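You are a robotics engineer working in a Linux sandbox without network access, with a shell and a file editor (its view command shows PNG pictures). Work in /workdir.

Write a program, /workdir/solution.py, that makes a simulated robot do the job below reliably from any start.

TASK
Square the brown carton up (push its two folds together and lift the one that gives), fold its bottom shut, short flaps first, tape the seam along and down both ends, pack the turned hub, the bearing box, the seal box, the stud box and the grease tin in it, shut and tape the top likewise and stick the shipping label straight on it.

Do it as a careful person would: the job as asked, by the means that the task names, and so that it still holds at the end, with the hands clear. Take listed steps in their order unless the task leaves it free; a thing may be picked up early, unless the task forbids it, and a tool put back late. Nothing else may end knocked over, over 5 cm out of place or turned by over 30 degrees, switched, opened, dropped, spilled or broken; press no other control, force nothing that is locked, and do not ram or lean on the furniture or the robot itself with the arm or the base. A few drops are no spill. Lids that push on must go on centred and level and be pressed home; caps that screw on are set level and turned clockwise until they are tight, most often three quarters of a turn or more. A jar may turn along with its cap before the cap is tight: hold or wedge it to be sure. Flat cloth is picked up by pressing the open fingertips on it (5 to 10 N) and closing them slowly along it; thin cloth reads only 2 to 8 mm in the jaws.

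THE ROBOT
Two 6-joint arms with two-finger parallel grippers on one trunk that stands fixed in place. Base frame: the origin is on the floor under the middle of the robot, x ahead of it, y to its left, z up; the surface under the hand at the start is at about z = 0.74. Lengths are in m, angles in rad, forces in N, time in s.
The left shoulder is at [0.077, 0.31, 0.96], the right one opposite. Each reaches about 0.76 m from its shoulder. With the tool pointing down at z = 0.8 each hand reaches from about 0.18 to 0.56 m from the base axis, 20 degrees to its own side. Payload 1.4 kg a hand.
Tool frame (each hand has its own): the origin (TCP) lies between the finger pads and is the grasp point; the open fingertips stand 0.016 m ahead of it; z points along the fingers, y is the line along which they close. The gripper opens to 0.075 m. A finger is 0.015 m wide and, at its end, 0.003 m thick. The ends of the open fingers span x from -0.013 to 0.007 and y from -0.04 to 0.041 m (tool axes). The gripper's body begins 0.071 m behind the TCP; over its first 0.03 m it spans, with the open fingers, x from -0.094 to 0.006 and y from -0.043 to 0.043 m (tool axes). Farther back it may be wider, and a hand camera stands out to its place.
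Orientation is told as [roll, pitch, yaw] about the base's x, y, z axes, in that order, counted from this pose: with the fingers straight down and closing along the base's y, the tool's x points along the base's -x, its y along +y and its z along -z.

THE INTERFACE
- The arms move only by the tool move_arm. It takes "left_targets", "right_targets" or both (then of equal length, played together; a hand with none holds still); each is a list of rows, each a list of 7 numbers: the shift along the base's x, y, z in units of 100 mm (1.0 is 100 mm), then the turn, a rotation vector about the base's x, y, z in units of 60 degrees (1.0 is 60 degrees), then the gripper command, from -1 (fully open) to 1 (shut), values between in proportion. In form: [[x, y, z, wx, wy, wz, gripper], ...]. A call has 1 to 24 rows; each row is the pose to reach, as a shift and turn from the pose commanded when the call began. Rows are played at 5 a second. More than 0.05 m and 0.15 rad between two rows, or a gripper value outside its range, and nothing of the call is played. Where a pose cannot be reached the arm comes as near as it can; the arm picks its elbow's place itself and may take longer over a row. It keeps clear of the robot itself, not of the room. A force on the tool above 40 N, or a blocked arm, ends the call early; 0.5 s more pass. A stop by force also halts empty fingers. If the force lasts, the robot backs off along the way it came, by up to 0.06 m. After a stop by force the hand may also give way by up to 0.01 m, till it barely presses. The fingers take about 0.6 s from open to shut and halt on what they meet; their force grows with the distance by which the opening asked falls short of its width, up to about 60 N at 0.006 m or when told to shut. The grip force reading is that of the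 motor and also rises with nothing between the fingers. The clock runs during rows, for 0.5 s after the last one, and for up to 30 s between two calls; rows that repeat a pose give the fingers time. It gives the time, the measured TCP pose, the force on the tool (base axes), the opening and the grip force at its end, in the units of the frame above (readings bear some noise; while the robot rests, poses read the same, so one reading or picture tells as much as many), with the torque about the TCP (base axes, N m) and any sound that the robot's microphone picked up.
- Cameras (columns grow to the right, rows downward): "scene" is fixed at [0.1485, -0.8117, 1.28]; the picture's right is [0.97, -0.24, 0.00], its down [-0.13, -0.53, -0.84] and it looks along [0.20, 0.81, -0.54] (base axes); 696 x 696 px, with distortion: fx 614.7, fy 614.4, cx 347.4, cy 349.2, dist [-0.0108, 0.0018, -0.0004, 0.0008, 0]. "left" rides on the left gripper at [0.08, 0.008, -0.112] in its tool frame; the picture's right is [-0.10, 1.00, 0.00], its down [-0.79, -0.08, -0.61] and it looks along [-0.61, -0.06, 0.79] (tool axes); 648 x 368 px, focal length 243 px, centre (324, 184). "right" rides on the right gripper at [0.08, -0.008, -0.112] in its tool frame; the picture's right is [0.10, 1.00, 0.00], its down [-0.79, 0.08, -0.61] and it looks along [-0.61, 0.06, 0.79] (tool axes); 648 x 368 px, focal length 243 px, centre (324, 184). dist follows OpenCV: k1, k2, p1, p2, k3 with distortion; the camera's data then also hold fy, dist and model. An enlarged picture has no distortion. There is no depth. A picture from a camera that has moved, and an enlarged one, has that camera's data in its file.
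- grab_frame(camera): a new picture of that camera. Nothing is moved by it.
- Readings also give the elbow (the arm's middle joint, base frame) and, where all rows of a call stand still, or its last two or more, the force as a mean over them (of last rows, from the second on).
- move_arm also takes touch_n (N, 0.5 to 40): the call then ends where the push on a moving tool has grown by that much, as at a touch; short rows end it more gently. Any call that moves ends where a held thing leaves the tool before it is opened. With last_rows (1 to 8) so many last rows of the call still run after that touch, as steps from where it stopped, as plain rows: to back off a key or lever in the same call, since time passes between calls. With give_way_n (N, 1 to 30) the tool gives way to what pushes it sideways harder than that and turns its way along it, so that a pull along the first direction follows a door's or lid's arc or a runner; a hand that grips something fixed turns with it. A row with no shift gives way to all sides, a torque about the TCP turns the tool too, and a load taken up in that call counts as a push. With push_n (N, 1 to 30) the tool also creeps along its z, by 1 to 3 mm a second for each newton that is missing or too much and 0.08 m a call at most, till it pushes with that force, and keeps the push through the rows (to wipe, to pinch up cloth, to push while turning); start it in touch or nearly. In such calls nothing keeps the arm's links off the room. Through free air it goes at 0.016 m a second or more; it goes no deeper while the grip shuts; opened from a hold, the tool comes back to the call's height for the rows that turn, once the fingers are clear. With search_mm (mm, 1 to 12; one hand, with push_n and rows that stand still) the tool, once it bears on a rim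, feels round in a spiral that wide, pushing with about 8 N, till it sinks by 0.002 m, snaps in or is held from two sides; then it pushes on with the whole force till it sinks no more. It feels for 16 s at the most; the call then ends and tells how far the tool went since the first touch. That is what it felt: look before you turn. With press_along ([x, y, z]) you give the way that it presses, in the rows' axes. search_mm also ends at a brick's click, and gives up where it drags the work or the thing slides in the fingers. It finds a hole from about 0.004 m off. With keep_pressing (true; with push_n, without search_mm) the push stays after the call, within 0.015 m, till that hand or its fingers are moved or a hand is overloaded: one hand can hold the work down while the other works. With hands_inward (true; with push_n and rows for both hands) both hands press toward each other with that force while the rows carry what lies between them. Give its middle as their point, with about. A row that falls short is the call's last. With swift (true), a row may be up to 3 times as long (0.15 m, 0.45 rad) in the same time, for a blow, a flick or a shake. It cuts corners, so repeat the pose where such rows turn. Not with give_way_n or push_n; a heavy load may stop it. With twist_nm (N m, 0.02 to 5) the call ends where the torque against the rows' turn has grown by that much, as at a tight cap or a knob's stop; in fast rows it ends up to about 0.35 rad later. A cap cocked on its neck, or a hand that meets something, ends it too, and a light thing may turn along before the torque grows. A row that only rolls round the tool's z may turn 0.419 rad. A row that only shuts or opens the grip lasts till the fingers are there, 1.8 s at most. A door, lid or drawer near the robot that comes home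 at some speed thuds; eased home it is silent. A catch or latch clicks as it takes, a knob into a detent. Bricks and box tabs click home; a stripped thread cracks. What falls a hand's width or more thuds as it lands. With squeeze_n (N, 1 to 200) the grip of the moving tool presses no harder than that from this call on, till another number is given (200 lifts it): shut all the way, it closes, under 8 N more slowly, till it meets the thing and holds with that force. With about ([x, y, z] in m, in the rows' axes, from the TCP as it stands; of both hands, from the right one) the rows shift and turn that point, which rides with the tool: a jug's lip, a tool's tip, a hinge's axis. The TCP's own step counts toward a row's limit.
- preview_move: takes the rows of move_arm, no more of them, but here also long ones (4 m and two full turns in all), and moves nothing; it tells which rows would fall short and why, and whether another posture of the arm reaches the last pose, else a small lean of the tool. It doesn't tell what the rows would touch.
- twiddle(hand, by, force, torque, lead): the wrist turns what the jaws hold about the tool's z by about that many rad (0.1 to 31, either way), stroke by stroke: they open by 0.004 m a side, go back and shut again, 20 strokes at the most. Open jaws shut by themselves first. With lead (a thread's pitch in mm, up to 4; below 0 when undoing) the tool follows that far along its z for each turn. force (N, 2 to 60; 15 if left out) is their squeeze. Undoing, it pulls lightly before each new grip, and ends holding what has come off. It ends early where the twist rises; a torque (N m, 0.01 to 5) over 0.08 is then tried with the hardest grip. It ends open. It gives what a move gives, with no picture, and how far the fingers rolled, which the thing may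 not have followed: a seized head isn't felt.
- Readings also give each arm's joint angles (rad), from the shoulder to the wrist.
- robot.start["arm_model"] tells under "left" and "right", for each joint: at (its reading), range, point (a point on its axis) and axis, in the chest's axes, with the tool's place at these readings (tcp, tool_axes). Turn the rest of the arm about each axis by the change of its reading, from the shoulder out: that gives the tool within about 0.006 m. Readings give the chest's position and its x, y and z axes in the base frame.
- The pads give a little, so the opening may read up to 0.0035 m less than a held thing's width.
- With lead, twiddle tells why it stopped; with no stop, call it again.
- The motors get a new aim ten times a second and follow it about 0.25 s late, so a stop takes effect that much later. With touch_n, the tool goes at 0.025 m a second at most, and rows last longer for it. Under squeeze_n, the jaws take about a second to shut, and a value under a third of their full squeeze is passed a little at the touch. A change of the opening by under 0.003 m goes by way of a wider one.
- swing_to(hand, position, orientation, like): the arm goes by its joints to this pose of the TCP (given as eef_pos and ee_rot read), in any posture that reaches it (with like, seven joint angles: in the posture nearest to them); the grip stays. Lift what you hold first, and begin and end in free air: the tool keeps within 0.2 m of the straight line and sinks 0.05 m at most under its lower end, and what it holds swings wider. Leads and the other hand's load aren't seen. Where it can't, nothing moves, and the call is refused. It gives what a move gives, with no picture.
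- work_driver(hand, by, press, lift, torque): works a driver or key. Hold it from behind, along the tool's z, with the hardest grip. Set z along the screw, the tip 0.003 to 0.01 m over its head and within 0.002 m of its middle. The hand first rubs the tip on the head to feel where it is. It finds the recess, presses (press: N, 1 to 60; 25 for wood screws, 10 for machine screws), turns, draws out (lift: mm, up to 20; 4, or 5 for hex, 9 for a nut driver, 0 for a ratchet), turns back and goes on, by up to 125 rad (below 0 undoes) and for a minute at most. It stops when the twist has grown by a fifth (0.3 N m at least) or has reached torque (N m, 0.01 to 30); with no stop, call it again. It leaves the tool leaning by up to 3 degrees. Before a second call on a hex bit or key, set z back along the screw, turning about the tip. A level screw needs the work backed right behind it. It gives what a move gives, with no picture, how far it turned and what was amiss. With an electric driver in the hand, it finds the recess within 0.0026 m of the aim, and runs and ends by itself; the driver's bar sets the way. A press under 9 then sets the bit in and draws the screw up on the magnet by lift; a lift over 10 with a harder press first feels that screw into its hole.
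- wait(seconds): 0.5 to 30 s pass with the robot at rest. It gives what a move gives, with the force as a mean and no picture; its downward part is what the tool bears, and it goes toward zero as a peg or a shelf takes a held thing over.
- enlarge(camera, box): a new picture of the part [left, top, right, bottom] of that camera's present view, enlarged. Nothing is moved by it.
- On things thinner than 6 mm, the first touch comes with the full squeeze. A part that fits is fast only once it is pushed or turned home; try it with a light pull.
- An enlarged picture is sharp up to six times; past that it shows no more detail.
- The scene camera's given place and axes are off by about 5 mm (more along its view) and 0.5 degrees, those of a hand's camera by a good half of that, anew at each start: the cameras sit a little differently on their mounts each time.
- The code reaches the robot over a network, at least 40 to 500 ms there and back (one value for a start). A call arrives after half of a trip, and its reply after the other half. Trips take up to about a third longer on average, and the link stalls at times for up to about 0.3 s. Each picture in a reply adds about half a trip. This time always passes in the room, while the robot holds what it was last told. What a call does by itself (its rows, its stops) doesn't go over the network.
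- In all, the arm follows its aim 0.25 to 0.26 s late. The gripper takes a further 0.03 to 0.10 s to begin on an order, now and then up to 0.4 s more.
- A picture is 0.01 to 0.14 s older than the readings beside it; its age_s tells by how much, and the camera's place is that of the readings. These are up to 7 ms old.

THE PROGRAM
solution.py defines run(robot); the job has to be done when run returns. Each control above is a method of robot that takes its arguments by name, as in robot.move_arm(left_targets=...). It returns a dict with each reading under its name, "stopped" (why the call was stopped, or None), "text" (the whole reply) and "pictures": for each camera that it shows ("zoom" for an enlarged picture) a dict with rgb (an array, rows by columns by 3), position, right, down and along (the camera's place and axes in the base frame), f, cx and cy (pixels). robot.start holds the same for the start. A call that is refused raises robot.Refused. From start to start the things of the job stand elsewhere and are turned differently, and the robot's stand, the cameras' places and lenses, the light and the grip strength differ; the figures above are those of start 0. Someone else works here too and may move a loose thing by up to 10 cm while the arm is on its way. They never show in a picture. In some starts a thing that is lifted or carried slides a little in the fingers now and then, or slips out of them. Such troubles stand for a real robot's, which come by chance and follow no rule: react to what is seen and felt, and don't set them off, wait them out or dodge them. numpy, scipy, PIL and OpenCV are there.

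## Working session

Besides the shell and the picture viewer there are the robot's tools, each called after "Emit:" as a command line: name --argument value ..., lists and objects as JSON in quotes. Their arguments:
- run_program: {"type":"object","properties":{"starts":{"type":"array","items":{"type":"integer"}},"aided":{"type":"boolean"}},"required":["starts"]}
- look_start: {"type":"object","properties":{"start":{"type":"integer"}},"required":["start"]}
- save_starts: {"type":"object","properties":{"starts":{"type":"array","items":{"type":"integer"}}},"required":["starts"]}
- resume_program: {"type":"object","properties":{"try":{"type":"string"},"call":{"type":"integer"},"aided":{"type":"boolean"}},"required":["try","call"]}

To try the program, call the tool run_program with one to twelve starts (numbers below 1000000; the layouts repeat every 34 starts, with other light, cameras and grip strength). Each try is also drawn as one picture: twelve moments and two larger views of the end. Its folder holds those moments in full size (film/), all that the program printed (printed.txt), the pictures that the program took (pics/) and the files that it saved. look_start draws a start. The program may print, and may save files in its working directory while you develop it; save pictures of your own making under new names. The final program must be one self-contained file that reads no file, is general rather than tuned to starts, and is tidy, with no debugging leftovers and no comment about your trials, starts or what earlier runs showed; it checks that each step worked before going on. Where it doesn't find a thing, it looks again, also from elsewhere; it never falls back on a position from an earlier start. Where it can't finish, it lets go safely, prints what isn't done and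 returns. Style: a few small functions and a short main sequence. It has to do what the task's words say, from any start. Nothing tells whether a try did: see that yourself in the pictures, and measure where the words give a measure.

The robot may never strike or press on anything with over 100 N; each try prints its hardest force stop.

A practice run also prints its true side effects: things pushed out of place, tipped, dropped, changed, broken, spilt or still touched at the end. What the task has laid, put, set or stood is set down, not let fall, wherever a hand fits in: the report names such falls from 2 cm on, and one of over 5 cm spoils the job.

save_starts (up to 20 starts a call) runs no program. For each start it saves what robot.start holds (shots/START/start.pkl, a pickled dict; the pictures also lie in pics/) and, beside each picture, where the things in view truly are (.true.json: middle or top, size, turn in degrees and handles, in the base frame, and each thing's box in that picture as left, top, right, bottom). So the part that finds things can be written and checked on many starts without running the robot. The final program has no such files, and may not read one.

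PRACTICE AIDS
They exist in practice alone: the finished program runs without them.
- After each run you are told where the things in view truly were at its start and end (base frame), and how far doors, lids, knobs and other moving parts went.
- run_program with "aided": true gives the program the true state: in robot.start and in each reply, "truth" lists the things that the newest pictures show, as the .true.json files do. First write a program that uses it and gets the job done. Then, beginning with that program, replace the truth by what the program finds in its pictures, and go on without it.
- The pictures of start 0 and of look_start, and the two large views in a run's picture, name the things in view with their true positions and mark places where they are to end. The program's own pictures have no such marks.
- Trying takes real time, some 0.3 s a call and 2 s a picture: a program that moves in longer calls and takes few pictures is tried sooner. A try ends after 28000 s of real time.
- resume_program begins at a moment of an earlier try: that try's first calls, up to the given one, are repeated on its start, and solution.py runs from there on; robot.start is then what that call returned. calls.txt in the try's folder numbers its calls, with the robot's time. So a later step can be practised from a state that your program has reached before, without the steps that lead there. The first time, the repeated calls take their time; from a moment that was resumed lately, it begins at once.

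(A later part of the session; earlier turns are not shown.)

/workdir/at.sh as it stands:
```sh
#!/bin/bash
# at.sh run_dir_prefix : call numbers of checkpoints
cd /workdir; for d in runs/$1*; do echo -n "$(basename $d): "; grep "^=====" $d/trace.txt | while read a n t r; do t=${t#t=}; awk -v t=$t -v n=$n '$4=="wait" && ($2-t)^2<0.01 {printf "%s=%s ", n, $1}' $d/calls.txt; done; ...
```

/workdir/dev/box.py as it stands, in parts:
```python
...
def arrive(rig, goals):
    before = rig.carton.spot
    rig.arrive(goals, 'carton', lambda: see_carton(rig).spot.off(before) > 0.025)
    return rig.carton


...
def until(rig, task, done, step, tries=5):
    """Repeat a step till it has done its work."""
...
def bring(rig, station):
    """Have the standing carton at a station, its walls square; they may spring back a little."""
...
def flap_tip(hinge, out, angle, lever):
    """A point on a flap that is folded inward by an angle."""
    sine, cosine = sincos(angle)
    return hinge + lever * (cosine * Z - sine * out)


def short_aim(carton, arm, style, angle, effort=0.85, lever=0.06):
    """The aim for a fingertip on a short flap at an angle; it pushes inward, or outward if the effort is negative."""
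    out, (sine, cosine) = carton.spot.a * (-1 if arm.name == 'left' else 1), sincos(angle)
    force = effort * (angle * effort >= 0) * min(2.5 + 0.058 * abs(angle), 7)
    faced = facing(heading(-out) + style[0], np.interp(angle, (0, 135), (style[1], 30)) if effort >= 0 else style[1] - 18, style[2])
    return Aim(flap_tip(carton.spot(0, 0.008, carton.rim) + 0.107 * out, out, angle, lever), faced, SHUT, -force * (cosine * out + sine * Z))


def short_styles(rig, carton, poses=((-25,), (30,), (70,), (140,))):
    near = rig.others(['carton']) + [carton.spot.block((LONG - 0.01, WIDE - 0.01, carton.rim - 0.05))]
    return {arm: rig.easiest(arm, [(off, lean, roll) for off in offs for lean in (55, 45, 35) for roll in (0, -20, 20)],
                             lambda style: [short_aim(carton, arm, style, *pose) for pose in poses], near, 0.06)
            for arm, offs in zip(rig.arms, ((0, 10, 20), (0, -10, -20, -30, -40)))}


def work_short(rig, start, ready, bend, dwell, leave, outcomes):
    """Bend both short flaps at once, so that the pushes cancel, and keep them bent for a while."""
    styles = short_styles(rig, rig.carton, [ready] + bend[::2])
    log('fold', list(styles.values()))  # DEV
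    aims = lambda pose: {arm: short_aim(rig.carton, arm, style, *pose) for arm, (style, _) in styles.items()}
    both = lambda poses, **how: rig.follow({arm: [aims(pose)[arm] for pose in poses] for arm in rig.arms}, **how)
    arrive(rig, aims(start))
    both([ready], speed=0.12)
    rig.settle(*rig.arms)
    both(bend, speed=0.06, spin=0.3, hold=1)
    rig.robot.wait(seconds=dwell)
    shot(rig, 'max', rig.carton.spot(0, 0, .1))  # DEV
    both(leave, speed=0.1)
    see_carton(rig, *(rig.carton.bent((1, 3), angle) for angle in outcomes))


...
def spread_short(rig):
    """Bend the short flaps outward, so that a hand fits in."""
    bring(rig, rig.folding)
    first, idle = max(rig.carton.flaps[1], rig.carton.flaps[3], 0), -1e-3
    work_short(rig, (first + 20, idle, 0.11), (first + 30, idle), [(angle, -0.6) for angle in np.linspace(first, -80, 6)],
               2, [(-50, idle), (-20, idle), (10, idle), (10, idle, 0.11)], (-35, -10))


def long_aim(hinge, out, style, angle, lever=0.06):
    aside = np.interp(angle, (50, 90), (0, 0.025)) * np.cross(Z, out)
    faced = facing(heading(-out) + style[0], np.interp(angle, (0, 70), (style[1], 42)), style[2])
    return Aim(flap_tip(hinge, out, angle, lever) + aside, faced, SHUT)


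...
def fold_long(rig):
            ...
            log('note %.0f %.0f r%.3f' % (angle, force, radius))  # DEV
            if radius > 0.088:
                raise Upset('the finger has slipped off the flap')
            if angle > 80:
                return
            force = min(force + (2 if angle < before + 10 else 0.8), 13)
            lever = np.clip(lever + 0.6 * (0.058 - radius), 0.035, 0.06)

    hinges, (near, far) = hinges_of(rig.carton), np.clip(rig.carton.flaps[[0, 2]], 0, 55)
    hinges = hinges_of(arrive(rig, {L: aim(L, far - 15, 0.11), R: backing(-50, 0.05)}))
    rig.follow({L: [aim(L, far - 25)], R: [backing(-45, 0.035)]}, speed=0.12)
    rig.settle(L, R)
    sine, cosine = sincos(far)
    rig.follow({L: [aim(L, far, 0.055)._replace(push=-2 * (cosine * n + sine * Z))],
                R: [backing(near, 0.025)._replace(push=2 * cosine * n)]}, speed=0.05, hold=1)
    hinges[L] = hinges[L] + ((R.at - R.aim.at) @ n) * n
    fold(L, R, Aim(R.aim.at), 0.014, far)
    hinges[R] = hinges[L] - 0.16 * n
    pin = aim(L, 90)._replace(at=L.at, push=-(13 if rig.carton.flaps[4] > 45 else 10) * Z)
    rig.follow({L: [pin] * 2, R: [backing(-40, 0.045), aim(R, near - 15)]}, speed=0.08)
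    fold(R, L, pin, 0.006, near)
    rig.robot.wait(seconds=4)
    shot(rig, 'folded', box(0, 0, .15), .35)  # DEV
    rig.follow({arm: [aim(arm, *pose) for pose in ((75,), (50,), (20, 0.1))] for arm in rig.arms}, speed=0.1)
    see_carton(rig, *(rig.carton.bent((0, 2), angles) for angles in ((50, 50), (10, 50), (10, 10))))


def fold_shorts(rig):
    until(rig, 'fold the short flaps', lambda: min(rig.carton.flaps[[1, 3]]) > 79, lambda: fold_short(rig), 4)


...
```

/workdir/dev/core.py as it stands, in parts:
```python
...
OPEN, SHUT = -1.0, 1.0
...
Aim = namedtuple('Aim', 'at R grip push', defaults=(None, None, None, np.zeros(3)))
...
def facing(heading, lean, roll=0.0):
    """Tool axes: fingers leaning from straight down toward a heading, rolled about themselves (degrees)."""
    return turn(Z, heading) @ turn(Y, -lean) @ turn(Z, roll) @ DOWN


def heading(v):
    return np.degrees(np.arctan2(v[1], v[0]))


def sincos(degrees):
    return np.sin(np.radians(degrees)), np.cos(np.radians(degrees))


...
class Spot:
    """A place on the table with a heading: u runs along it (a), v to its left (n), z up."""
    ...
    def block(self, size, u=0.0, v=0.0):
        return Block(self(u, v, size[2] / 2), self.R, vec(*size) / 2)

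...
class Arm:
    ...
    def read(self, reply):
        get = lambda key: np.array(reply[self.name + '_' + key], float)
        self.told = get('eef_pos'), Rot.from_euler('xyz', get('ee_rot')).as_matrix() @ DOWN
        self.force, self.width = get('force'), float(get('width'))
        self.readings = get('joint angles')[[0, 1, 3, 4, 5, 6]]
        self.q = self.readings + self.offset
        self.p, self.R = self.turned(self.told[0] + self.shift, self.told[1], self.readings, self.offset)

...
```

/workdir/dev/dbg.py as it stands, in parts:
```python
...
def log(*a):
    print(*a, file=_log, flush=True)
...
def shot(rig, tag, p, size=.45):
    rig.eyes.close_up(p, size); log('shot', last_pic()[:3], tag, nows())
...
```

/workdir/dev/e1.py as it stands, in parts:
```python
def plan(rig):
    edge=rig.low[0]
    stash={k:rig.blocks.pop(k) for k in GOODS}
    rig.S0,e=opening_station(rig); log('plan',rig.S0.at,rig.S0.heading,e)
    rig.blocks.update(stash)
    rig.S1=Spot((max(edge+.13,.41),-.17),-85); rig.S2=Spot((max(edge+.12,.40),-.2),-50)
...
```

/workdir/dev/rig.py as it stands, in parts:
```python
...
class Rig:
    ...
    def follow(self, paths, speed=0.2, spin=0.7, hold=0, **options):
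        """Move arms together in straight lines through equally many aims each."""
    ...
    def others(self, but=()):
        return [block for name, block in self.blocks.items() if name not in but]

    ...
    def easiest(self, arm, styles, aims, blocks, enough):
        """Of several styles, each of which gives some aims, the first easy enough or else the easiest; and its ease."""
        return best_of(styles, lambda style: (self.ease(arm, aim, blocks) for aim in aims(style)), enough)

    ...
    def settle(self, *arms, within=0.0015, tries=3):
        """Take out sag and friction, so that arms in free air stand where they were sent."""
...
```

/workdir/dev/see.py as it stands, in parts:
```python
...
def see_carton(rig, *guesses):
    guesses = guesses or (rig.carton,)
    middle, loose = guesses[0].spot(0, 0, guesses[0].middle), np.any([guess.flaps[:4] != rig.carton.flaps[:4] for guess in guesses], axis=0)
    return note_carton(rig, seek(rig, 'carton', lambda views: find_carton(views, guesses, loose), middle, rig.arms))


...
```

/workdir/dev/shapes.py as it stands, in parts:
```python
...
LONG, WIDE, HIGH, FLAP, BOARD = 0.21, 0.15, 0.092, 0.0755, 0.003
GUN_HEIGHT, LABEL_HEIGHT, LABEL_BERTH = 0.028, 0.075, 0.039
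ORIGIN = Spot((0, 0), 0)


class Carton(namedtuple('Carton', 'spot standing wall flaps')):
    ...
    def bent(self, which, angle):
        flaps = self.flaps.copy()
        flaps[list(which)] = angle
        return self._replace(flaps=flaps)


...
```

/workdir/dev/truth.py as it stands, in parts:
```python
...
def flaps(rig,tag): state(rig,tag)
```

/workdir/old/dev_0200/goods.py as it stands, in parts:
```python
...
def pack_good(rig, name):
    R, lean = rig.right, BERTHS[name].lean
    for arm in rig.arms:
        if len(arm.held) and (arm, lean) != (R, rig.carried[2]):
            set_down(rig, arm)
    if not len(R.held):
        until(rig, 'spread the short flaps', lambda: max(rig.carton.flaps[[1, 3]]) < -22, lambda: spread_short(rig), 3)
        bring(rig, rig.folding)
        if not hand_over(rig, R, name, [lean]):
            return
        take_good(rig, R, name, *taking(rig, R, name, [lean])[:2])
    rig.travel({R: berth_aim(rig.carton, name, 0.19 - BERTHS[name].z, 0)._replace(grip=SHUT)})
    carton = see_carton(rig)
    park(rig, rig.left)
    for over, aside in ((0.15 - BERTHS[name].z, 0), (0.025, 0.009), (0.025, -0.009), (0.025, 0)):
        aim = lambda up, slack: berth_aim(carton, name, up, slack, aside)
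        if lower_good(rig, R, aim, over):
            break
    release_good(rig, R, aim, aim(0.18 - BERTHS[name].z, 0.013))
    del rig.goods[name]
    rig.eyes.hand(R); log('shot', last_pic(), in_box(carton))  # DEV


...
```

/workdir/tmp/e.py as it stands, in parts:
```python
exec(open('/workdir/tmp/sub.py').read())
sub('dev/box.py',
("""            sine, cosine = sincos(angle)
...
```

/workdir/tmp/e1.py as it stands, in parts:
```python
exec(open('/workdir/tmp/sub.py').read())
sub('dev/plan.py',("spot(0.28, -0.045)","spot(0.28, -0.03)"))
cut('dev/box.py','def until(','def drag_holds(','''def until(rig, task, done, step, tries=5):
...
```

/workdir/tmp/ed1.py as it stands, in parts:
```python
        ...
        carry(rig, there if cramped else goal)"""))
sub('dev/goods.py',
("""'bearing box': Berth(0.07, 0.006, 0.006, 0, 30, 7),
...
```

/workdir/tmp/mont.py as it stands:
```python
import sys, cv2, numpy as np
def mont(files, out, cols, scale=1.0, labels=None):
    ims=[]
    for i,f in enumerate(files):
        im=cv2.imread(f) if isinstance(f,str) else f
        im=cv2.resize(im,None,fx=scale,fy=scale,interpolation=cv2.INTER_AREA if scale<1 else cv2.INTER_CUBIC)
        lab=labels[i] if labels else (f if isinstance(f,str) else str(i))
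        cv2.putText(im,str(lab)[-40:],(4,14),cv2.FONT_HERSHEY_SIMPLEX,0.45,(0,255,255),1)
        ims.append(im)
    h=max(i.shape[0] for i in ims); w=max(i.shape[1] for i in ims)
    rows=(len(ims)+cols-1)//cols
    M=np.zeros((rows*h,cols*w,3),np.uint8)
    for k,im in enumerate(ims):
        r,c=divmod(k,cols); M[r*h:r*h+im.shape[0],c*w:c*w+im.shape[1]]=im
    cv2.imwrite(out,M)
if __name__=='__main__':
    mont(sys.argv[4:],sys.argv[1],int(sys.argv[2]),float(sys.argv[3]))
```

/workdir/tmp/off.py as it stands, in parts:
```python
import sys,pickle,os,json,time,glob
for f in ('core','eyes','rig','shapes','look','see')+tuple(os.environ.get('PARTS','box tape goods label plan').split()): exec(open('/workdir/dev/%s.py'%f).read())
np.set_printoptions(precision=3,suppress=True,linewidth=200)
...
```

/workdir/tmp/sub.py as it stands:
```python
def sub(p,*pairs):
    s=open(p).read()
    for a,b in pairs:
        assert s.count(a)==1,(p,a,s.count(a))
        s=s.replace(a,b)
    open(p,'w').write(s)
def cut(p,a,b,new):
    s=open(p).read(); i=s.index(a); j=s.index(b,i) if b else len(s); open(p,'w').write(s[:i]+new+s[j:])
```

```bash
cd /workdir; F='^(#|=====|note|move|grip [a-z]+ [a-z]+ 0|plan|table|down|shot|fold|carry|gun (in|rest|tow))|reach|blocked|left the|force'; grep -E "$F" runs/068_start269/trace.txt | grep -v -E '^note [0-9]+ [0-9]+ r' | cut -c1-150 | sed -n '/===== pack/,$p' | tail -n +12 | head -70; grep -E "^(plan|table)" runs/068_start269/trace.txt;  d=runs/068_start269/pics; python3 tmp/mont.py tmp/m.png 3 0.6 $d/459_zoom.png $d/468_zoom.png $d/470_zoom.png
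```

```text
# bearing  0.365,0.079,18 err -2,4,1
grip bearing box 0.0512
down [ 1.134  1.051 -0.349]
# bearing  0.479,0.365,0 err -1,8,0
move left turned hub 0 0.1
## 534 0.452,-0.171,-75 w92 [ -1 -24  -1 -16] err 1,-1,1 ltf=-11 lw=88 rbf=90 rtf=-22
# turned h 0.383,0.343,-8 err -2,5,-0
grip turned hub 0.0387
down [ 0.189 -1.815  1.941]
# turned h 0.381,0.050,-9 err 1,10,0
fold [((0, 55, 0), 0.06), ((0, 45, -20), 0.06)]
## 556 0.451,-0.169,-76 w92 [ -2 -23  -2 -14] err 0,-2,0 fbf=90 lbf=90 ltf=-11 lw=88 rbf=90 rtf=-22
shot 564 max lbf=90 ltf=-18 lw=88 rbf=90
## 568 0.433,-0.095,-76 w92 [ -2 -31  -3 -21] err -2,-3,-0 fbf=90 lbf=90 ltf=-16 lw=88 rtf=-29
carry [(0, 55, 0), (89.3406412447794, 50, -45)] 0.06
## 573 0.433,-0.095,-76 w92 [ -1 -32  -3 -21] err -2,-3,-0 bbf=90 fbf=90 lbf=90 ltf=-16 lw=88 rbf=90 rtf=-29
shot 579 down bbf=90 fbf=90 lw=88 rbf=90 rtf=-15
## 583 0.453,-0.167,-75 w92 [  0 -23  -3 -22] err -2,-1,-0 bbf=90 fbf=90 lbf=90 ltf=-10 lw=88 rbf=90 rtf=-22
fold [((0, 55, 0), 0.06), ((0, 45, -20), 0.06)]
## 588 0.452,-0.168,-75 w92 [ -2 -23  -3 -22] err -1,-2,-0 fbf=90 lbf=90 ltf=-10 lw=88 rbf=90 rtf=-22
shot 595 max lbf=90 ltf=-17 lw=88 rbf=90
## 599 0.435,-0.093,-75 w92 [ -2 -31  -3 -20] err -2,-2,0 fbf=90 lbf=90 ltf=-16 lw=88 rtf=-29
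carry [(0, 55, 0), (90.11695296925677, 50, -45)] 0.06
## 604 0.436,-0.093,-75 w92 [  0 -31  -3 -20] err -3,-2,0 bbf=90 fbf=90 lbf=90 ltf=-16 lw=88 rbf=90 rtf=-29
shot 609 down bbf=90 fbf=90 ltf=-2 lw=88 rbf=90 rtf=-15
## 613 0.452,-0.168,-75 w92 [  0 -23  -3 -20] err -1,-1,-0 bbf=90 fbf=90 lbf=90 ltf=-9 lw=88 rbf=90 rtf=-22
fold [((0, 55, 0), 0.06), ((0, 45, -20), 0.06)]
## 618 0.451,-0.168,-75 w92 [ -2 -23  -3 -20] err -1,-2,-0 fbf=90 lbf=90 ltf=-9 lw=88 rbf=90 rtf=-22
shot 626 max lbf=90 ltf=-17 lw=88 rbf=90
## 630 0.435,-0.091,-73 w92 [ -2 -31  -3 -20] err -2,-2,0 fbf=90 lbf=90 ltf=-15 lw=88 rtf=-29
note FAIL pack Stuck('could not spread the short flaps') [('until', 1274), ('<lambda>', 2070), ('pack_good', 2051), ('until', 1279)]
table [ 0.318 -0.95 ] [0.758 0.45 ]
plan 0.47,-0.17,-90 e0.07 | 0.45,-0.17,-75 e0.05 | 0.46,-0.20,-42 e0.06 |
```

View /workdir/tmp/m.png

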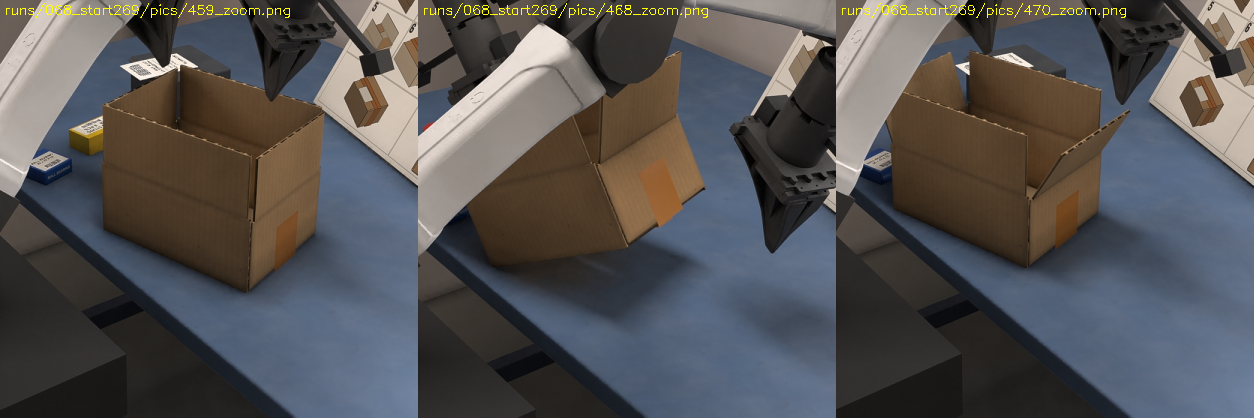

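```bash
cd /workdir; for d in 068_start264 064_start193; do grep -E "^(=====|##|shot|carry|note [a-z])" runs/$d/trace.txt | sed -n '/===== stand/,/===== short2/p' | cut -c1-130 | grep -B3 -A3 -m1 -E "btf|ftf"; echo; done; for d in runs/06[2-8]_start*; do grep -E "^(##|shot)" $d/trace.txt | sed -n '1,/ltf=-[2-9][0-9]/p' | grep -o -E "[bf]tf=-?[0-9]+" | tail -1; done | sort | uniq -c
```

```text
shot 194 down lbf=92 lw=88 rbf=90
## 198 0.483,-0.187,-41 w87 [ 0 91 -3 86] err -2,5,-1 lbf=92 lw=88 rbf=90
## 204 0.484,-0.187,-41 w87 [ 1 91 -3 86] err -2,5,-1 lbf=92 lw=88 rbf=90
shot 224 folded bbf=90 fbf=16 ftf=-3 lbf=92 lw=92 rbf=90
## 228 0.499,-0.148,-34 w86 [ 6 90 49 90] err -3,4,-5 bbf=53 fbf=6 lbf=92 lw=87 rbf=90
carry [(0, 65, 0), (82.17508960277615, 70, 0)] -0.06
## 235 0.501,-0.145,-31 w82 [ 4 90 49 87] err -5,7,-2 bbf=53 lbf=92 lw=87 rbf=90

note fold the long flaps the left hand is held up
## 300 0.470,-0.180,-41 w87 [-2 89 -6 87] err 0,6,-0 lbf=92 lw=87 rbf=90
## 305 0.471,-0.179,-41 w87 [-2 89 -6 87] err 0,7,-0 lbf=92 lw=87 rbf=90
shot 327 folded bbf=90 fbf=67 ftf=3 lbf=92 lw=91 rbf=91
## 331 0.473,-0.171,-39 w87 [34 89 51 87] err 1,5,-0 bbf=53 fbf=38 lbf=92 lw=87 rbf=90
## 336 0.472,-0.171,-40 w87 [34 89 51 87] err 1,5,-1 bbf=53 fbf=38 lbf=92 lw=87 rbf=90
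shot 350 folded bbf=90 fbf=90 ftf=3 lbf=92 lw=89 rbf=90

      2 btf=-3
      2 btf=-4
      1 btf=-6
      1 btf=3
      1 btf=8
      1 ftf=-2
      1 ftf=-4
      1 ftf=2
      8 ftf=3
      8 ftf=4
      1 ftf=5
      1 ftf=53
      2 ftf=6
```

```bash
cd /workdir; cat mk.sh dev/dev_run.py; ./at.sh 068_start269; ./at.sh 068_start264; grep -h -A12 -m1 "===== pack" runs/068_start2{54,55,65,67,70,64,40}/trace.txt | grep -E "^fold"; for s in 254 255 265 267 270 264 240; do sed -n '/===== pack/,$p' runs/068_start$s/trace.txt | grep -B2 -m1 "^shot [0-9]* max" | cut -c1-100; done
```

```text
#!/bin/bash
# usage: mk.sh [main part]  (dev build; default dev_run.py)
cd /workdir/dev; cat core.py eyes.py rig.py shapes.py look.py see.py dbg.py box.py tape.py goods.py label.py plan.py main.py ${1:-dev_run.py} > ../solution.py; python3 -m py_compile ../solution.py && python3 -m pyflakes ../solution.py 2>/dev/null | grep undefined; date


NAMES = 'survey room square stand short long tape flip pack short2 long2 tape2 label home park'.split()
def run(robot):
    run_steps(robot, list(zip(NAMES, [step for _, step in STEPS] + [let_go])))
068_start269: room=22 square=126 stand=192 short=209 long=226 tape=269 flip=359 pack=410 
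068_start264: room=22 square=36 stand=104 short=136 long=154 tape=237 flip=333 pack=379 short2=784 
fold [((0, 55, 0), 0.06), ((0, 55, -20), 0.06)]
fold [((0, 55, 0), 0.06), ((0, 35, 0), 0.06)]
fold [((0, 55, 0), 0.06), ((0, 55, -20), 0.06)]
fold [((0, 55, 0), 0.06), ((0, 55, -20), 0.06)]
fold [((0, 55, 0), 0.06), ((0, 45, 0), 0.06)]
fold [((0, 55, 0), 0.06), ((0, 55, -20), 0.06)]
fold [((0, 55, 0), 0.06), ((-20, 45, 0), 0.06)]
L t709 at 407,-9,846 e -2,-3,2 d 0,0,0 F -1,-1,3 w0.0 c24/3 
R t709 at 440,-336,841 e 1,0,-3 d 0,0,0 F -1,2,2 w0.1 c16/5 
shot 474 max lbf=90 ltf=-78 lw=88 rbf=90 rtf=-84
L t655 at 460,-26,857 e 6,-12,13 d -3,-2,-1 F 0,-3,4 w0.0 c42/7 
R t655 at 539,-333,840 e 0,2,-4 d 1,1,0 F -2,2,1 w0.2 c12/2 
shot 450 max lbf=90 ltf=-59 lw=87 rbf=90 rtf=-84
L t820 at 405,-16,850 e -1,-5,6 d -1,0,0 F -1,0,4 w0.1 c30/6 
R t820 at 442,-341,841 e 0,0,-3 d 0,0,0 F 0,2,3 w0.1 c22/4 
shot 572 max lbf=90 ltf=-76 lw=88 rbf=90 rtf=-87
L t819 at 405,-12,848 e -3,-3,4 d -1,0,0 F -2,0,3 w0.0 c30/7 
R t819 at 441,-340,842 e 0,0,-2 d 0,0,0 F 0,0,4 w0.0 c21/3 
shot 514 max lbf=90 ltf=-79 lw=88 rbf=90 rtf=-85
L t911 at 378,-23,850 e 5,-8,7 d -2,-1,0 F 1,-1,4 w0.1 c42/9 
R t911 at 466,-334,843 e 1,0,-1 d 0,0,0 F 0,1,2 w0.0 c14/5 
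shot 636 max lbf=90 ltf=-69 lw=88 rbf=90 rtf=-82
L t804 at 383,-11,841 e 0,0,-3 d 0,0,0 F 1,-1,3 w0.0 c23/4 
R t804 at 476,-331,838 e 4,0,-6 d -1,-1,0 F -4,2,3 w0.2 c24/5 
shot 436 max btf=8 lbf=90 ltf=-88 lw=88 rbf=90 rtf=-90
L t842 at 464,-17,851 e 2,-5,7 d -1,-1,0 F 1,-2,4 w0.0 c35/6 
R t842 at 549,-328,847 e -1,5,3 d 0,0,0 F 1,1,3 w0.1 c20/5 
shot 584 max lbf=90 ltf=-72 lw=88 rbf=90 rtf=-78
```

```bash
cd /workdir; grep -n "short_styles\|short_aim\|work_short" dev/{plan,goods,label,tape,main}.py; python3 - <<'E'
exec(open('/workdir/tmp/sub.py').read())
cut('dev/box.py','def short_aim(','def long_aim(','''def flap_aim(carton, arm, style, angle, effort=0.85, lever=0.06, long=False):
    """The aim for a fingertip on a short or long flap at an angle; it pushes inward, or outward if the effort is negative."""
    end, (sine, cosine) = carton.spot.a * (-1 if arm.name == 'left' else 1), sincos(angle)
    out, hinge = end, carton.spot(0, 0.008, carton.rim) + 0.107 * end
    lean = np.interp(angle, (0, 135), (style[1], 30)) if effort >= 0 else style[1] - 18
    if long:
        out, lean = np.cross(Z, end), style[1] - 5
        hinge = carton.spot(0, 0, carton.rim) + 0.077 * out + 0.035 * end
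    force = effort * (angle * effort >= 0) * min(2.5 + 0.058 * abs(angle), 7)
    return Aim(flap_tip(hinge, out, angle, lever), facing(heading(-end) + style[0], lean, style[2]), SHUT, -force * (cosine * out + sine * Z))


def flap_styles(rig, carton, poses):
    """For each arm, how it can take these poses at its flap and how easily; both lean alike where they can."""
    near = rig.others(['carton']) + [carton.spot.block((LONG - 0.01, WIDE - 0.01, carton.rim - 0.05))]
    styles, leans = {}, [55, 45, 35]
    for arm, offs in ((rig.right, (0, -10, -20, -30, -40)), (rig.left, (0, 10, 20))):
        styles[arm] = rig.easiest(arm, [(off, lean, roll) for off in offs for lean in leans for roll in (0, -20, 20)],
                                  lambda style: [flap_aim(carton, arm, style, *pose) for pose in poses], near, 0.06)
        leans.sort(key=lambda lean: abs(lean - styles[arm][0][1]))
    return styles


def work_flaps(rig, start, ready, bend, dwell, leave, which, outcomes):
    """Bend two opposite flaps at once, so that the pushes cancel, and keep them bent for a while."""
    styles = flap_styles(rig, rig.carton, [ready] + bend[::2])
    log('fold', list(styles.values()))  # DEV
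    aims = lambda pose: {arm: flap_aim(rig.carton, arm, style, *pose) for arm, (style, _) in styles.items()}
    both = lambda poses, **how: rig.follow({arm: [aims(pose)[arm] for pose in poses] for arm in rig.arms}, **how)
    arrive(rig, aims(start))
    both([ready], speed=0.12)
    rig.settle(*rig.arms)
    both(bend, speed=0.06, spin=0.3, hold=1)
    rig.robot.wait(seconds=dwell)
    shot(rig, 'max', rig.carton.spot(0, 0, .1))  # DEV
    both(leave, speed=0.1)
    see_carton(rig, *(rig.carton.bent(which, angle) for angle in outcomes))


def spread(rig, which, farthest, effort):
    """Bend the short or the long flaps outward."""
    bring(rig, rig.folding)
    first, idle = max(*rig.carton.flaps[list(which)], 0), -1e-3
    pose = lambda angle, effort=idle, lever=0.06: (angle, effort, lever, which == LONGS)
    bend = [pose(angle, -effort, np.interp(angle, (-30, 0), (0.052, 0.06))) for angle in np.linspace(first, farthest, 6)]
    leave = [pose(angle) for angle in np.linspace(farthest + 30, 10, 3)] + [pose(10, lever=0.11)]
    work_flaps(rig, pose(first + 20, lever=0.11), pose(first + 30), bend, 2, leave, which, (farthest + 38, farthest / 8))


def fold_short(rig):
    """The short flaps spring back, so they are folded well past level."""
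    bring(rig, rig.folding)
    first = min(rig.carton.flaps[1], rig.carton.flaps[3], 0)
    work_flaps(rig, (first - 15, 0, 0.11), (first - 25,), [(angle,) for angle in (*np.arange(first, 55, 15), 60, 80, 100, 120, 140)],
               6, [(120, 0), (90, 0), (60, 0), (30, 0), (15, 0, 0.1)], SHORTS, (88, 60, 20, -10))


''')
sub('dev/box.py',('''    until(rig, 'fold the short flaps', lambda: min(rig.carton.flaps[[1, 3]]) > 79, lambda: fold_short(rig), 4)
''','''    """Long flaps that lean in bar the way of short ones that stand out, so they are spread first."""
    def step():
        if min(rig.carton.flaps[SHORTS]) < -6 and max(rig.carton.flaps[LONGS]) > 1.5 - 2 * len(tried):
            spread(rig, LONGS, -45, 0.85)
        tried.append(True)
        fold_short(rig)
    tried = []
    until(rig, 'fold the short flaps', lambda: min(rig.carton.flaps[SHORTS]) > 79, step)
'''),("max(*rig.carton.flaps[list(which)], 0)","max(*rig.carton.flaps[which], 0)"))
sub('dev/goods.py',("lambda: spread_short(rig), 3)","lambda: spread(rig, SHORTS, -80, 0.68), 4)"))
sub('dev/plan.py',("short_styles","flap_styles"))
sub('dev/shapes.py',("ORIGIN = Spot((0, 0), 0)\n","ORIGIN = Spot((0, 0), 0)\nLONGS, SHORTS = [0, 2], [1, 3]\n"),("flaps[list(which)] = angle","flaps[which] = angle"))
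import re
for f in 'box tape goods label plan look see shapes'.split():
    p='dev/%s.py'%f; s=open(p).read(); o=s
    s=s.replace('flaps[[0, 2]]','flaps[LONGS]').replace('flaps[[1, 3]]','flaps[SHORTS]').replace('bent((0, 2),','bent(LONGS,').replace('bent((1, 3),','bent(SHORTS,')
    open(p,'w').write(s)
E
grep -n "bent(" dev/{box,tape,goods,label,plan,look,see,shapes}.py | grep -v "LONGS\|SHORTS"; cat dev/label.py
```

```text
dev/plan.py:45:            yield from (ease for _, ease in short_styles(rig, carton, ((first,), (30,), (70,), (140,))).values())
dev/box.py:289:    see_carton(rig, *(rig.carton.bent(which, angle) for angle in outcomes))
dev/label.py:12:    near, shut = rig.others(('label', 'feeder', 'carton')), carton.bent(range(4), 90).hull()
dev/shapes.py:69:    def bent(self, which, angle):


def pinch_aim(label, z, style, back=0.0, width=0.0):
    """The aim for jaws over and under the label's near end."""
    faced = facing(label.heading + style[0], *style[1:])
    return Aim(label(-0.035, 0, z) - back * unit(faced[:, 2] * (1, 1, 0)), faced, jaws(width))


def label_style(rig, carton):
    """How the left hand can both take the label and lay it on the carton, and how easy that is."""
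    L, berth = rig.left, carton.spot.moved(0, LABEL_BERTH)
    near, shut = rig.others(('label', 'feeder', 'carton')), carton.bent(range(4), 90).hull()

    def eases(style):
        yield from (rig.ease(L, pinch_aim(rig.label, LABEL_HEIGHT + up, style, back, 0.03), near + [shut]) for up, back in ((0, 0), (0, 0.035), (0.07, 0.03)))
        yield from (rig.ease(L, pinch_aim(berth, carton.rim + 0.006, style, back), near) for back in (0, 0.04))
    return best_of([(off, lean, roll) for off in (0, -15, 15, -30) for lean in (75, 68, 82) for roll in (-90, 90)], eases, 0.1)


def take_label(rig):
    """Pinch the end that juts out and peel the label off its feeder."""
    L, before = rig.left, rig.label
    park(rig, rig.right)
    rig.travel({L: Aim(before(-0.06, 0, 0.17), facing(heading(before.at - L.shoulder), 35), OPEN)})
    label = see_label(rig, before)
    rig.pinch, ease = label_style(rig, rig.carton)
    log('note pinch', rig.pinch, ease)  # DEV
    aim = lambda up, *how: pinch_aim(label, LABEL_HEIGHT + up, rig.pinch, *how)
    rig.travel({L: aim(0.015, 0.035, 0.03)})
    for back in (0.028, 0):
        rig.follow({L: [aim(0, back, 0.03)]}, speed=0.05)
        rig.settle(L)
    rig.go(L, grip=SHUT, hold=3)
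    L.work_with(FINGERTIP, NO_LOAD, [(0, 0, z, 0.035) for z in (0.04, 0.08)])
    rig.follow({L: [aim(0.07, 0.035)]}, speed=0.04)


def lay_label(rig):
    """Lay the label on the far long flap, pin it with the right hand and draw the left one out from under it."""
    L, R = rig.arms
    aim = lambda up, *how: pinch_aim(berth, top + up, rig.pinch, *how)
    top, berth = rig.carton.rim + 0.003, rig.carton.spot.moved(0, LABEL_BERTH)
    watch = Aim(berth(0.07, 0, top + 0.11), facing(berth.heading + 150, 15), SHUT)
    goal = berth = arrive(rig, {L: aim(0.07), R: watch}).spot.moved(0, LABEL_BERTH)
    rig.follow({L: [aim(0.052)]}, speed=0.1)
    rig.settle(L)
    seen = see_held_label(rig, berth, top + 0.052)
    berth = Spot(goal.at - (seen(-0.035) - berth(-0.035)), 2 * goal.heading - seen.heading)
    for up in (0.045, 0.025, 0.012, 0.004):
        rig.follow({L: [aim(up)]}, speed=0.04)
        rig.settle(L, within=0.002, tries=1)
    rig.follow({R: [Aim(goal(0.025, 0, top + 0.02))]}, speed=0.1)
    rig.settle(R, within=0.002)
    rig.follow({R: [Aim(goal(0.025, 0, top), push=-7 * Z)]}, speed=0.04, hold=2)
    L.work_with(FINGERTIP)
    rig.follow({L: [aim(0.007, 0, 0.008)]}, hold=2)
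    rig.follow({L: [aim(0.007, 0.045, 0.008)]}, speed=0.03)
    rig.follow({L: [aim(0.06, 0.07, 0.008)], R: [Aim(goal(0.025, 0, top + 0.02))]}, speed=0.1)
    park(rig, L)


def inspect_label(rig):
    way = heading(rig.carton.spot.at - rig.right.shoulder)
    rig.travel({rig.right: Aim(Spot(rig.carton.spot(0, LABEL_BERTH), way)(-0.04, 0, rig.carton.rim + 0.11), facing(way, 12), SHUT)})
    return see_laid_label(rig)


def smooth_label(rig, label):
    """Stroke the label down from its middle to both ends, along its middle and along its edges."""
    R = rig.right
    faced = facing(heading(label.at - R.shoulder), 25)
    for v in (0, -0.021, 0.021):
        for way in (-1, 1):
            aim = lambda u, up, press=0: Aim(label(u * way, v, rig.carton.rim + 0.003 + up), faced, SHUT, -press * Z)
            rig.follow({R: [aim(0, 0.015)]}, speed=0.1)
            rig.settle(R, within=0.003)
            rig.follow({R: [aim(0, 0, 8), aim(0.02, 0, 8), aim(0.05, 0, 8), aim(0.05, 0.015)]}, speed=0.04)


def stick_label(rig):
    def lay():
        if not len(rig.left.held):
            bring(rig, station)
            take_label(rig)
        lay_label(rig)
        done.add('laid')

    def smooth():
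        smooth_label(rig, inspect_label(rig))
        done.add('smoothed')
    done, station = set(), labelling_station(rig)[0]
    until(rig, 'lay the label on the carton', lambda: 'laid' in done, lay, 4)
    until(rig, 'smooth the label down', lambda: 'smoothed' in done, smooth, 3)
    askew = inspect_label(rig).heading - rig.carton.spot.heading
    if abs(askew) > 8:
        raise Stuck(f'the label is {abs(askew):.0f} degrees askew')
```

```bash
cd /workdir; F='^(#|=====|note|move|grip [a-z]+ [a-z]+ 0|plan|table|down|shot [0-9]+_|carry|gun (in|rest|tow))|reach|blocked|left the|force'; grep -E "$F" runs/068_start240/trace.txt | grep -v -E '^note [0-9]+ [0-9]+ r' | cut -c1-150 | sed -n '1,/===== square/p;/===== pack/,$p'; sed -n '/===== label/,$p' runs/068_start270/trace.txt | grep -E "^(#|note|shot|label)" | cut -c1-260
```

```text
## 026 0.509,-0.291,-77 w2 [0 0 0 0] err 4,0,0 
# red tape 0.593,-0.557,32 err 2,-2,1
# shipping 0.630,0.014,-92 err 3,2,-1
table [ 0.366 -0.91 ] [0.814 0.4  ]
# stud box 0.546,0.028,88 err 0,0,-0
# seal box 0.523,0.152,15 err 2,3,0
# bearing  0.467,-0.031,-35 err 1,1,1
# grease t 0.431,0.197,-7 err 0,2,-0
# turned h 0.627,0.145,-7 err 2,3,0
===== room t=43.50 cpu 11 02:03:32
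gun rest [ 0.466 -0.66   0.74 ] 20.0 0.12
gun tow -0.11 0.1
# red tape 0.592,-0.559,32 err 1,-4,1
# red tape 0.478,-0.652,20 err 10,-1,0
plan 0.52,-0.23,-110 e0.04 | 0.50,-0.17,-75 e-0.03 | 0.47,-0.20,-42 e-0.01 |
move left bearing box 20 0.1
# bearing  0.467,-0.033,-34 err 1,-1,2
grip bearing box 0.0
note move the bearing box aside the bearing box is not in the hand
## 065 0.508,-0.291,-77 w3 [1 1 1 0] err 3,-1,0 
move left bearing box 20 0.1
# bearing  0.478,0.046,-35 err 0,1,1
note move the bearing box aside the bearing box has been moved
## 076 0.508,-0.291,-77 w3 [1 1 2 0] err 2,-1,0 
move left bearing box 0 0.1
# bearing  0.479,0.047,55 err 1,2,1
grip bearing box 0.051
down [ 0.229  0.052 -2.429]
# bearing  0.444,0.281,-1 err 1,3,-1
move slide left stud box [0.546 0.078 0.74 ] 25.0 0.07
# stud box 0.546,0.029,89 err 0,1,1
# stud box 0.555,0.072,89 err 1,3,1
move slide left stud box [0.505 0.072 0.74 ] 25.0 0.07
# stud box 0.554,0.070,89 err 0,1,1
# stud box 0.517,0.070,89 err 1,0,1
move left stud box 20 0.1
# stud box 0.516,0.070,90 err 0,0,2
grip stud box 0.0417
down [ 1.117 -1.655  1.582]
# stud box 0.419,0.099,1 err -1,0,2
===== square t=197.90 cpu 40 02:07:04
===== pack t=825.50 cpu 67 02:20:05
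## 578 0.498,-0.174,-75 w92 [-1 -4 -6 -5] err 5,-5,0 lbf=90 lw=88
## 588 0.495,-0.170,-75 w92 [ -2 -44  -5 -36] err 5,-4,1 ltf=-39 lw=88 rbf=90 rtf=-43
move left turned hub 52 -0.92
move left turned hub 52 -0.92
move slide left turned hub [0.627 0.195 0.74 ] 25.0 0.07
# turned h 0.626,0.143,-6 err 1,1,-0
## 624 0.497,-0.170,-75 w92 [ -2 -43  -3 -41] err 4,-2,1 ltf=-39 lw=88 rbf=90 rtf=-43
# turned h 0.619,0.201,-7 err 2,1,-0
move left turned hub 52 -0.92
move left turned hub 52 -0.92
move slide left turned hub [0.619 0.251 0.74 ] 25.0 0.07
# turned h 0.618,0.201,-8 err 1,1,-0
## 660 0.497,-0.170,-75 w92 [ -2 -43  -2 -42] err 5,-2,1 ltf=-39 lw=88 rbf=90 rtf=-43
# turned h 0.625,0.249,-7 err 1,1,0
move left turned hub 52 -0.92
move left turned hub 52 -0.92
move slide left turned hub [0.625 0.299 0.74 ] 25.0 0.07
# turned h 0.625,0.250,-8 err 1,2,0
## 696 0.497,-0.170,-75 w92 [ -2 -43  -2 -42] err 5,-2,1 ltf=-39 lw=88 rbf=90 rtf=-43
# turned h 0.614,0.304,-7 err 1,3,-0
move left turned hub 52 -0.92
move left turned hub 52 -0.92
move slide left turned hub [0.614 0.354 0.74 ] 25.0 0.07
# turned h 0.613,0.303,-6 err 0,2,-0
## 729 0.497,-0.170,-75 w92 [ -2 -43  -2 -42] err 5,-2,1 ltf=-39 lw=88 rbf=90 rtf=-43
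# turned h 0.601,0.357,-7 err 0,3,-0
move left turned hub 52 -0.92
move left turned hub 52 -0.92
move slide left turned hub [0.551 0.357 0.74 ] 25.0 0.07
## 754 0.497,-0.170,-75 w92 [ -2 -43  -2 -42] err 5,-2,1 ltf=-39 lw=88 rbf=90 rtf=-43
# turned h 0.600,0.356,-8 err -1,2,0
## 786 0.497,-0.170,-75 w92 [ -2 -43  -2 -42] err 5,-2,1 ltf=-39 lw=88 rbf=90 rtf=-43
# turned h 0.559,0.357,-7 err 0,3,0
move left turned hub 52 -0.92
move left turned hub 52 -0.92
move slide left turned hub [0.509 0.357 0.74 ] 25.0 0.07
# turned h 0.559,0.355,-6 err 0,1,0
## 819 0.497,-0.170,-75 w92 [ -2 -43  -2 -42] err 5,-2,1 ltf=-39 lw=88 rbf=90 rtf=-43
# turned h 0.496,0.353,-7 err 0,3,0
move left turned hub 52 -0.92
move left turned hub 52 -0.92
move slide left turned hub [0.446 0.353 0.74 ] 25.0 0.07
## 844 0.497,-0.170,-75 w92 [ -2 -43  -2 -42] err 5,-2,1 ltf=-39 lw=88 rbf=90 rtf=-43
# turned h 0.496,0.352,-7 err 0,2,0
## 877 0.497,-0.170,-75 w92 [ -2 -43  -2 -42] err 5,-2,1 ltf=-39 lw=88 rbf=90 rtf=-43
# turned h 0.430,0.352,-8 err -1,5,-0
move left turned hub 52 -0.92
move left turned hub 52 -0.92
move slide left turned hub [0.387 0.377 0.74 ] 25.0 -0.09
note FAIL pack Stuck('the turned hub is out of reach') [('until', 1274), ('<lambda>', 2070), ('pack_good', 2053), ('hand_over', 2031), ('slide_good', 
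# shipping 0.572,0.026,-68 err 4,9,2
note pinch (-30, 68, 90) 0.09939783139866848
## 103 0.458,-0.164,-45 w90 [90 90 90 90] err 1,-1,-0 btf=90 fbf=90 ftf=90 lbf=90 ltf=90 lw=89 rtf=90
note held label q0.63 [-3. -8.  0.] 0.3
# shipping 0.477,-0.140,-135 err 1,-4,6
## 106 0.457,-0.164,-45 w91 [89 90 90 90] err 1,-2,-0 bbf=90 btf=90 fbf=90 ftf=90 lbf=90 ltf=90 lw=89 rtf=90
note laid label q0.91 [-1. -1.  0.] -5.6 {'name': 'shipping label', 'centre': [0.484, -0.137, 0.835], 'size': [0.064, 0.1, 0.0], 'yaw': -141.0, 'tilt': 0, 'foot_top_z': [0.834, 0.835]} -45.0
## 108 0.468,-0.147,-45 w91 [89 90 89 90] err 1,-2,-0 bbf=90 btf=90 fbf=90 ftf=90 lbf=90 ltf=90 lw=89 rtf=90
note laid label q0.91 [-1. -1.  0.] -5.7 {'name': 'shipping label', 'centre': [0.495, -0.12, 0.835], 'size': [0.064, 0.1, 0.0], 'yaw': -141.0, 'tilt': 0, 'foot_top_z': [0.834, 0.835]} -45.0
# red tape 0.373,-0.704,22 err 3,-1,-0
# red tape 0.509,-0.584,-13 err 1,-3,1
```

```bash
cd /workdir; cat tmp/g4.py tmp/off.py tmp/c1.py; F='^(#|=====|note|move|grip [a-z]+ [a-z]+ 0|plan|table|down|shot [0-9]+_|carry|gun (in|rest|tow))|reach|blocked|left the|force'; grep -E "$F" runs/068_start242/trace.txt | cut -c1-150; python3 tmp/mont.py tmp/m.png 2 0.8 runs/068_start242/pics/000_scene.png runs/068_start242/pics/000_right.png
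```

```text
exec(open('tmp/off.py').read())
import multiprocessing as mp
def one(i):
    global log, take_good, set_down, slide_good, see_carton, until
    out=[]; log=lambda *a: None
    rig=layout(i); t=time.time()
    st,zones=pickle.load(open('tmp/plan_%d.pkl'%i,'rb')); rest,rig.opening,rig.folding,rig.taping=[Spot(*s) for s in st]; zones=[Block(*z) for z in zones]
    note_gun(rig,rest)
    def take_good(rig,arm,name,spot,lean):
        rig.cur=name; out.append('%s%s%d%s'%(name[:2],arm.name[0].upper(),lean,'' if name in ROUND else 's%d'%wrap(spot.heading-rig.goods[name].heading,90)))
    def set_down(rig,arm,place=None): note_good(rig,rig.cur,place); out[-1]+='>%d,%d'%tuple(place.at[:2]*100)
    def slide_good(rig,name):
        (arm,faced,goal),ease=slide_way(rig,name); out.append('%sSLIDE%s l%d e%.2f>%d,%d'%(name[:2],arm.name[0],np.degrees(np.arccos(-faced[2,2])),ease,*goal.at[:2]*100))
        if ease<0: raise Stuck(name)
        note_good(rig,name,goal)
    try:
        stow(rig,zones); out.append('| %.0fs |'%(time.time()-t)); t=time.time()
        note_carton(rig,both_ends_up(rig.folding)[1].bent((1,3),-30))
        for name in BERTHS:
            for k in range(5):
                if hand_over(rig,rig.right,name,[BERTHS[name].lean]): break
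            else: out.append('FAIL')
            del rig.goods[name], rig.blocks[name]
    except Stuck as e: out.append('STUCK %s'%e)
    return '%d %.2f %s %.0fs'%(i,rig.low[0],' '.join(out),time.time()-t)
if __name__=='__main__':
    with mp.Pool(2) as p:
        for r in p.imap(one,list(map(int,sys.argv[1:])) or range(34)): print(r,flush=True)
import sys,pickle,os,json,time,glob
for f in ('core','eyes','rig','shapes','look','see')+tuple(os.environ.get('PARTS','box tape goods label plan').split()): exec(open('/workdir/dev/%s.py'%f).read())
np.set_printoptions(precision=3,suppress=True,linewidth=200)
log=check_carton=check_spot=lambda *a:None
def wrap(d,p): return (d+p/2)%p-p/2
EDGES=[.22,.22,.37,.32,.27,.32,.32,.27,.32,.22,.27,.27,.27,.22,.22,.32,.22,.32,.27,.22,.32,.22,.32,.27,.32,.32,.27,.27,.32,.32,.32,.27,.27,.27]
import re,collections
KNOWN={}
for _d in sorted(glob.glob('/workdir/runs/0[5-9]*_start*')):
    try: _m=re.findall(r'^table \[(.*)\] \[(.*)\]',open(_d+'/trace.txt').read(),re.M)
    except OSError: continue
    if _m: KNOWN[int(_d.split('start')[1])%34]=[float(x) for x in (_m[-1][0]+' '+_m[-1][1]).split()]
for _i,_v in KNOWN.items(): EDGES[_i]=_v[0]
def truth(i):
    T={}
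    for c in ('scene','left','right'): T.update({v['name']:v for v in json.load(open('/workdir/shots/%d/pics/000_%s.true.json'%(i,c)))['things']})
    for d in glob.glob('/workdir/runs/047_start%d/survey.pkl'%(i+34)): T.update(pickle.load(open(d,'rb'))[2])
    return T
def layout(i):
    st=pickle.load(open('/workdir/shots/%d/start.pkl'%i,'rb'))
    class Rb: start=st
    rig=Rig(Rb); T=truth(i); rig.goods={}; e=EDGES[i]
    if 'brown carton' in T: c=T['brown carton']; base=Spot(c['centre'],c['yaw'])
    else:
        c=T['brown carton back wall']['centre']; base=Spot((c[0],c[1]+.15),-90)
    note_carton(rig,flat_carton(base))
    g=T.get('red tape gun'); note_gun(rig,Spot(g['centre'],g['yaw']) if g else Spot((base.at[0]+.04,base.at[1]-.39),5)); rig.gun_home=rig.gun
    l=T['shipping label']; note_label(rig,Spot(l['centre'],wrap(l['yaw']+90,180)))
    for k in GOODS:
        if k in T: note_good(rig,k,Spot(T[k]['centre'],T[k]['yaw']))
    rig.low,rig.high=vec(e,-.95),vec(e+(.34 if i==0 else .38 if i==10 else .42),.35)
    if i in KNOWN: rig.high=vec(*KNOWN[i][2:])
    rig.blocks['table'] = Block(vec(rig.low[0] + 0.4, 0, TABLE - 0.1), np.eye(3), vec(0.4, 1, 0.1))
    rig.blocks['leaflet'] = Block(vec(rig.high[0] + 0.145, 0, TABLE + 0.1), turn(Y, 20), vec(0.1, 1, 0.18))
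    return rig
exec(open('/workdir/tmp/off.py').read())
def ck(start,name):
    fs=sorted(glob.glob('/workdir/ckpt/%d_*.pkl'%start),key=os.path.getmtime)
    for f in fs[::-1]:
        n,state,errors,arms,start0=pickle.load(open(f,'rb'))
        if n==name: break
    class Rb: start=start0
    rig=Rig(Rb); rig.eyes.learn(errors,[])
    for n,v in state.items(): setattr(rig,n,thaw(v))
    for a,d in zip(rig.arms,arms): vars(a).update({n:thaw(v) for n,v in d.items()})
    return rig
def thaw(v):
    return {k: thaw(x) for k, x in v.items()} if isinstance(v, dict) else v[1] if v[0] == 'v' else Spot(*v[1:]) if v[0] == 'Spot' else tuple(map(thaw, v[1:])) if v[0] == 'T' else globals()[v[0]](*map(thaw, v[1:]))
## 026 0.485,-0.347,-86 w2 [0 0 0 0] err 5,5,0 
# red tape 0.477,-0.671,13 err 3,-7,1
# shipping 0.545,-0.053,-89 err 4,-1,1
table [ 0.274 -0.95 ] [0.714 0.3  ]
# stud box 0.626,-0.268,92 err 7,-3,-1
# seal box 0.345,0.051,-8 err 2,-2,0
# bearing  0.429,-0.063,42 err 3,0,-0
# grease t 0.553,0.070,-10 err 3,-1,0
# turned h 0.465,0.016,-7 err 3,-1,-0
===== room t=42.90 cpu 11 02:03:11
gun rest [ 0.374 -0.7    0.74 ] 20.0 0.12
gun tow -0.07 0.1
## 057 0.484,-0.346,-86 w2 [2 0 1 0] err 5,4,0 
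# red tape 0.479,-0.670,13 err 5,-6,1
# red tape 0.374,-0.701,19 err 0,-11,-1
plan 0.45,-0.31,-120 e0.04 | 0.39,-0.23,-95 e0.06 | 0.40,-0.22,-50 e0.06 |
move left bearing box 0 0.1
# bearing  0.426,-0.064,42 err 0,-1,0
grip bearing box 0.0516
down [ 1.232  0.754 -1.765]
# bearing  0.361,0.202,-0 err 0,3,1
move slide right stud box [ 0.516 -0.268  0.74 ] 25.0 -0.02
note FAIL room Stuck('the stud box is out of reach') [('stow', 2088), ('until', 1274), ('<lambda>', 2088), ('step', 2081), ('hand_over', 2031), ('slid
```

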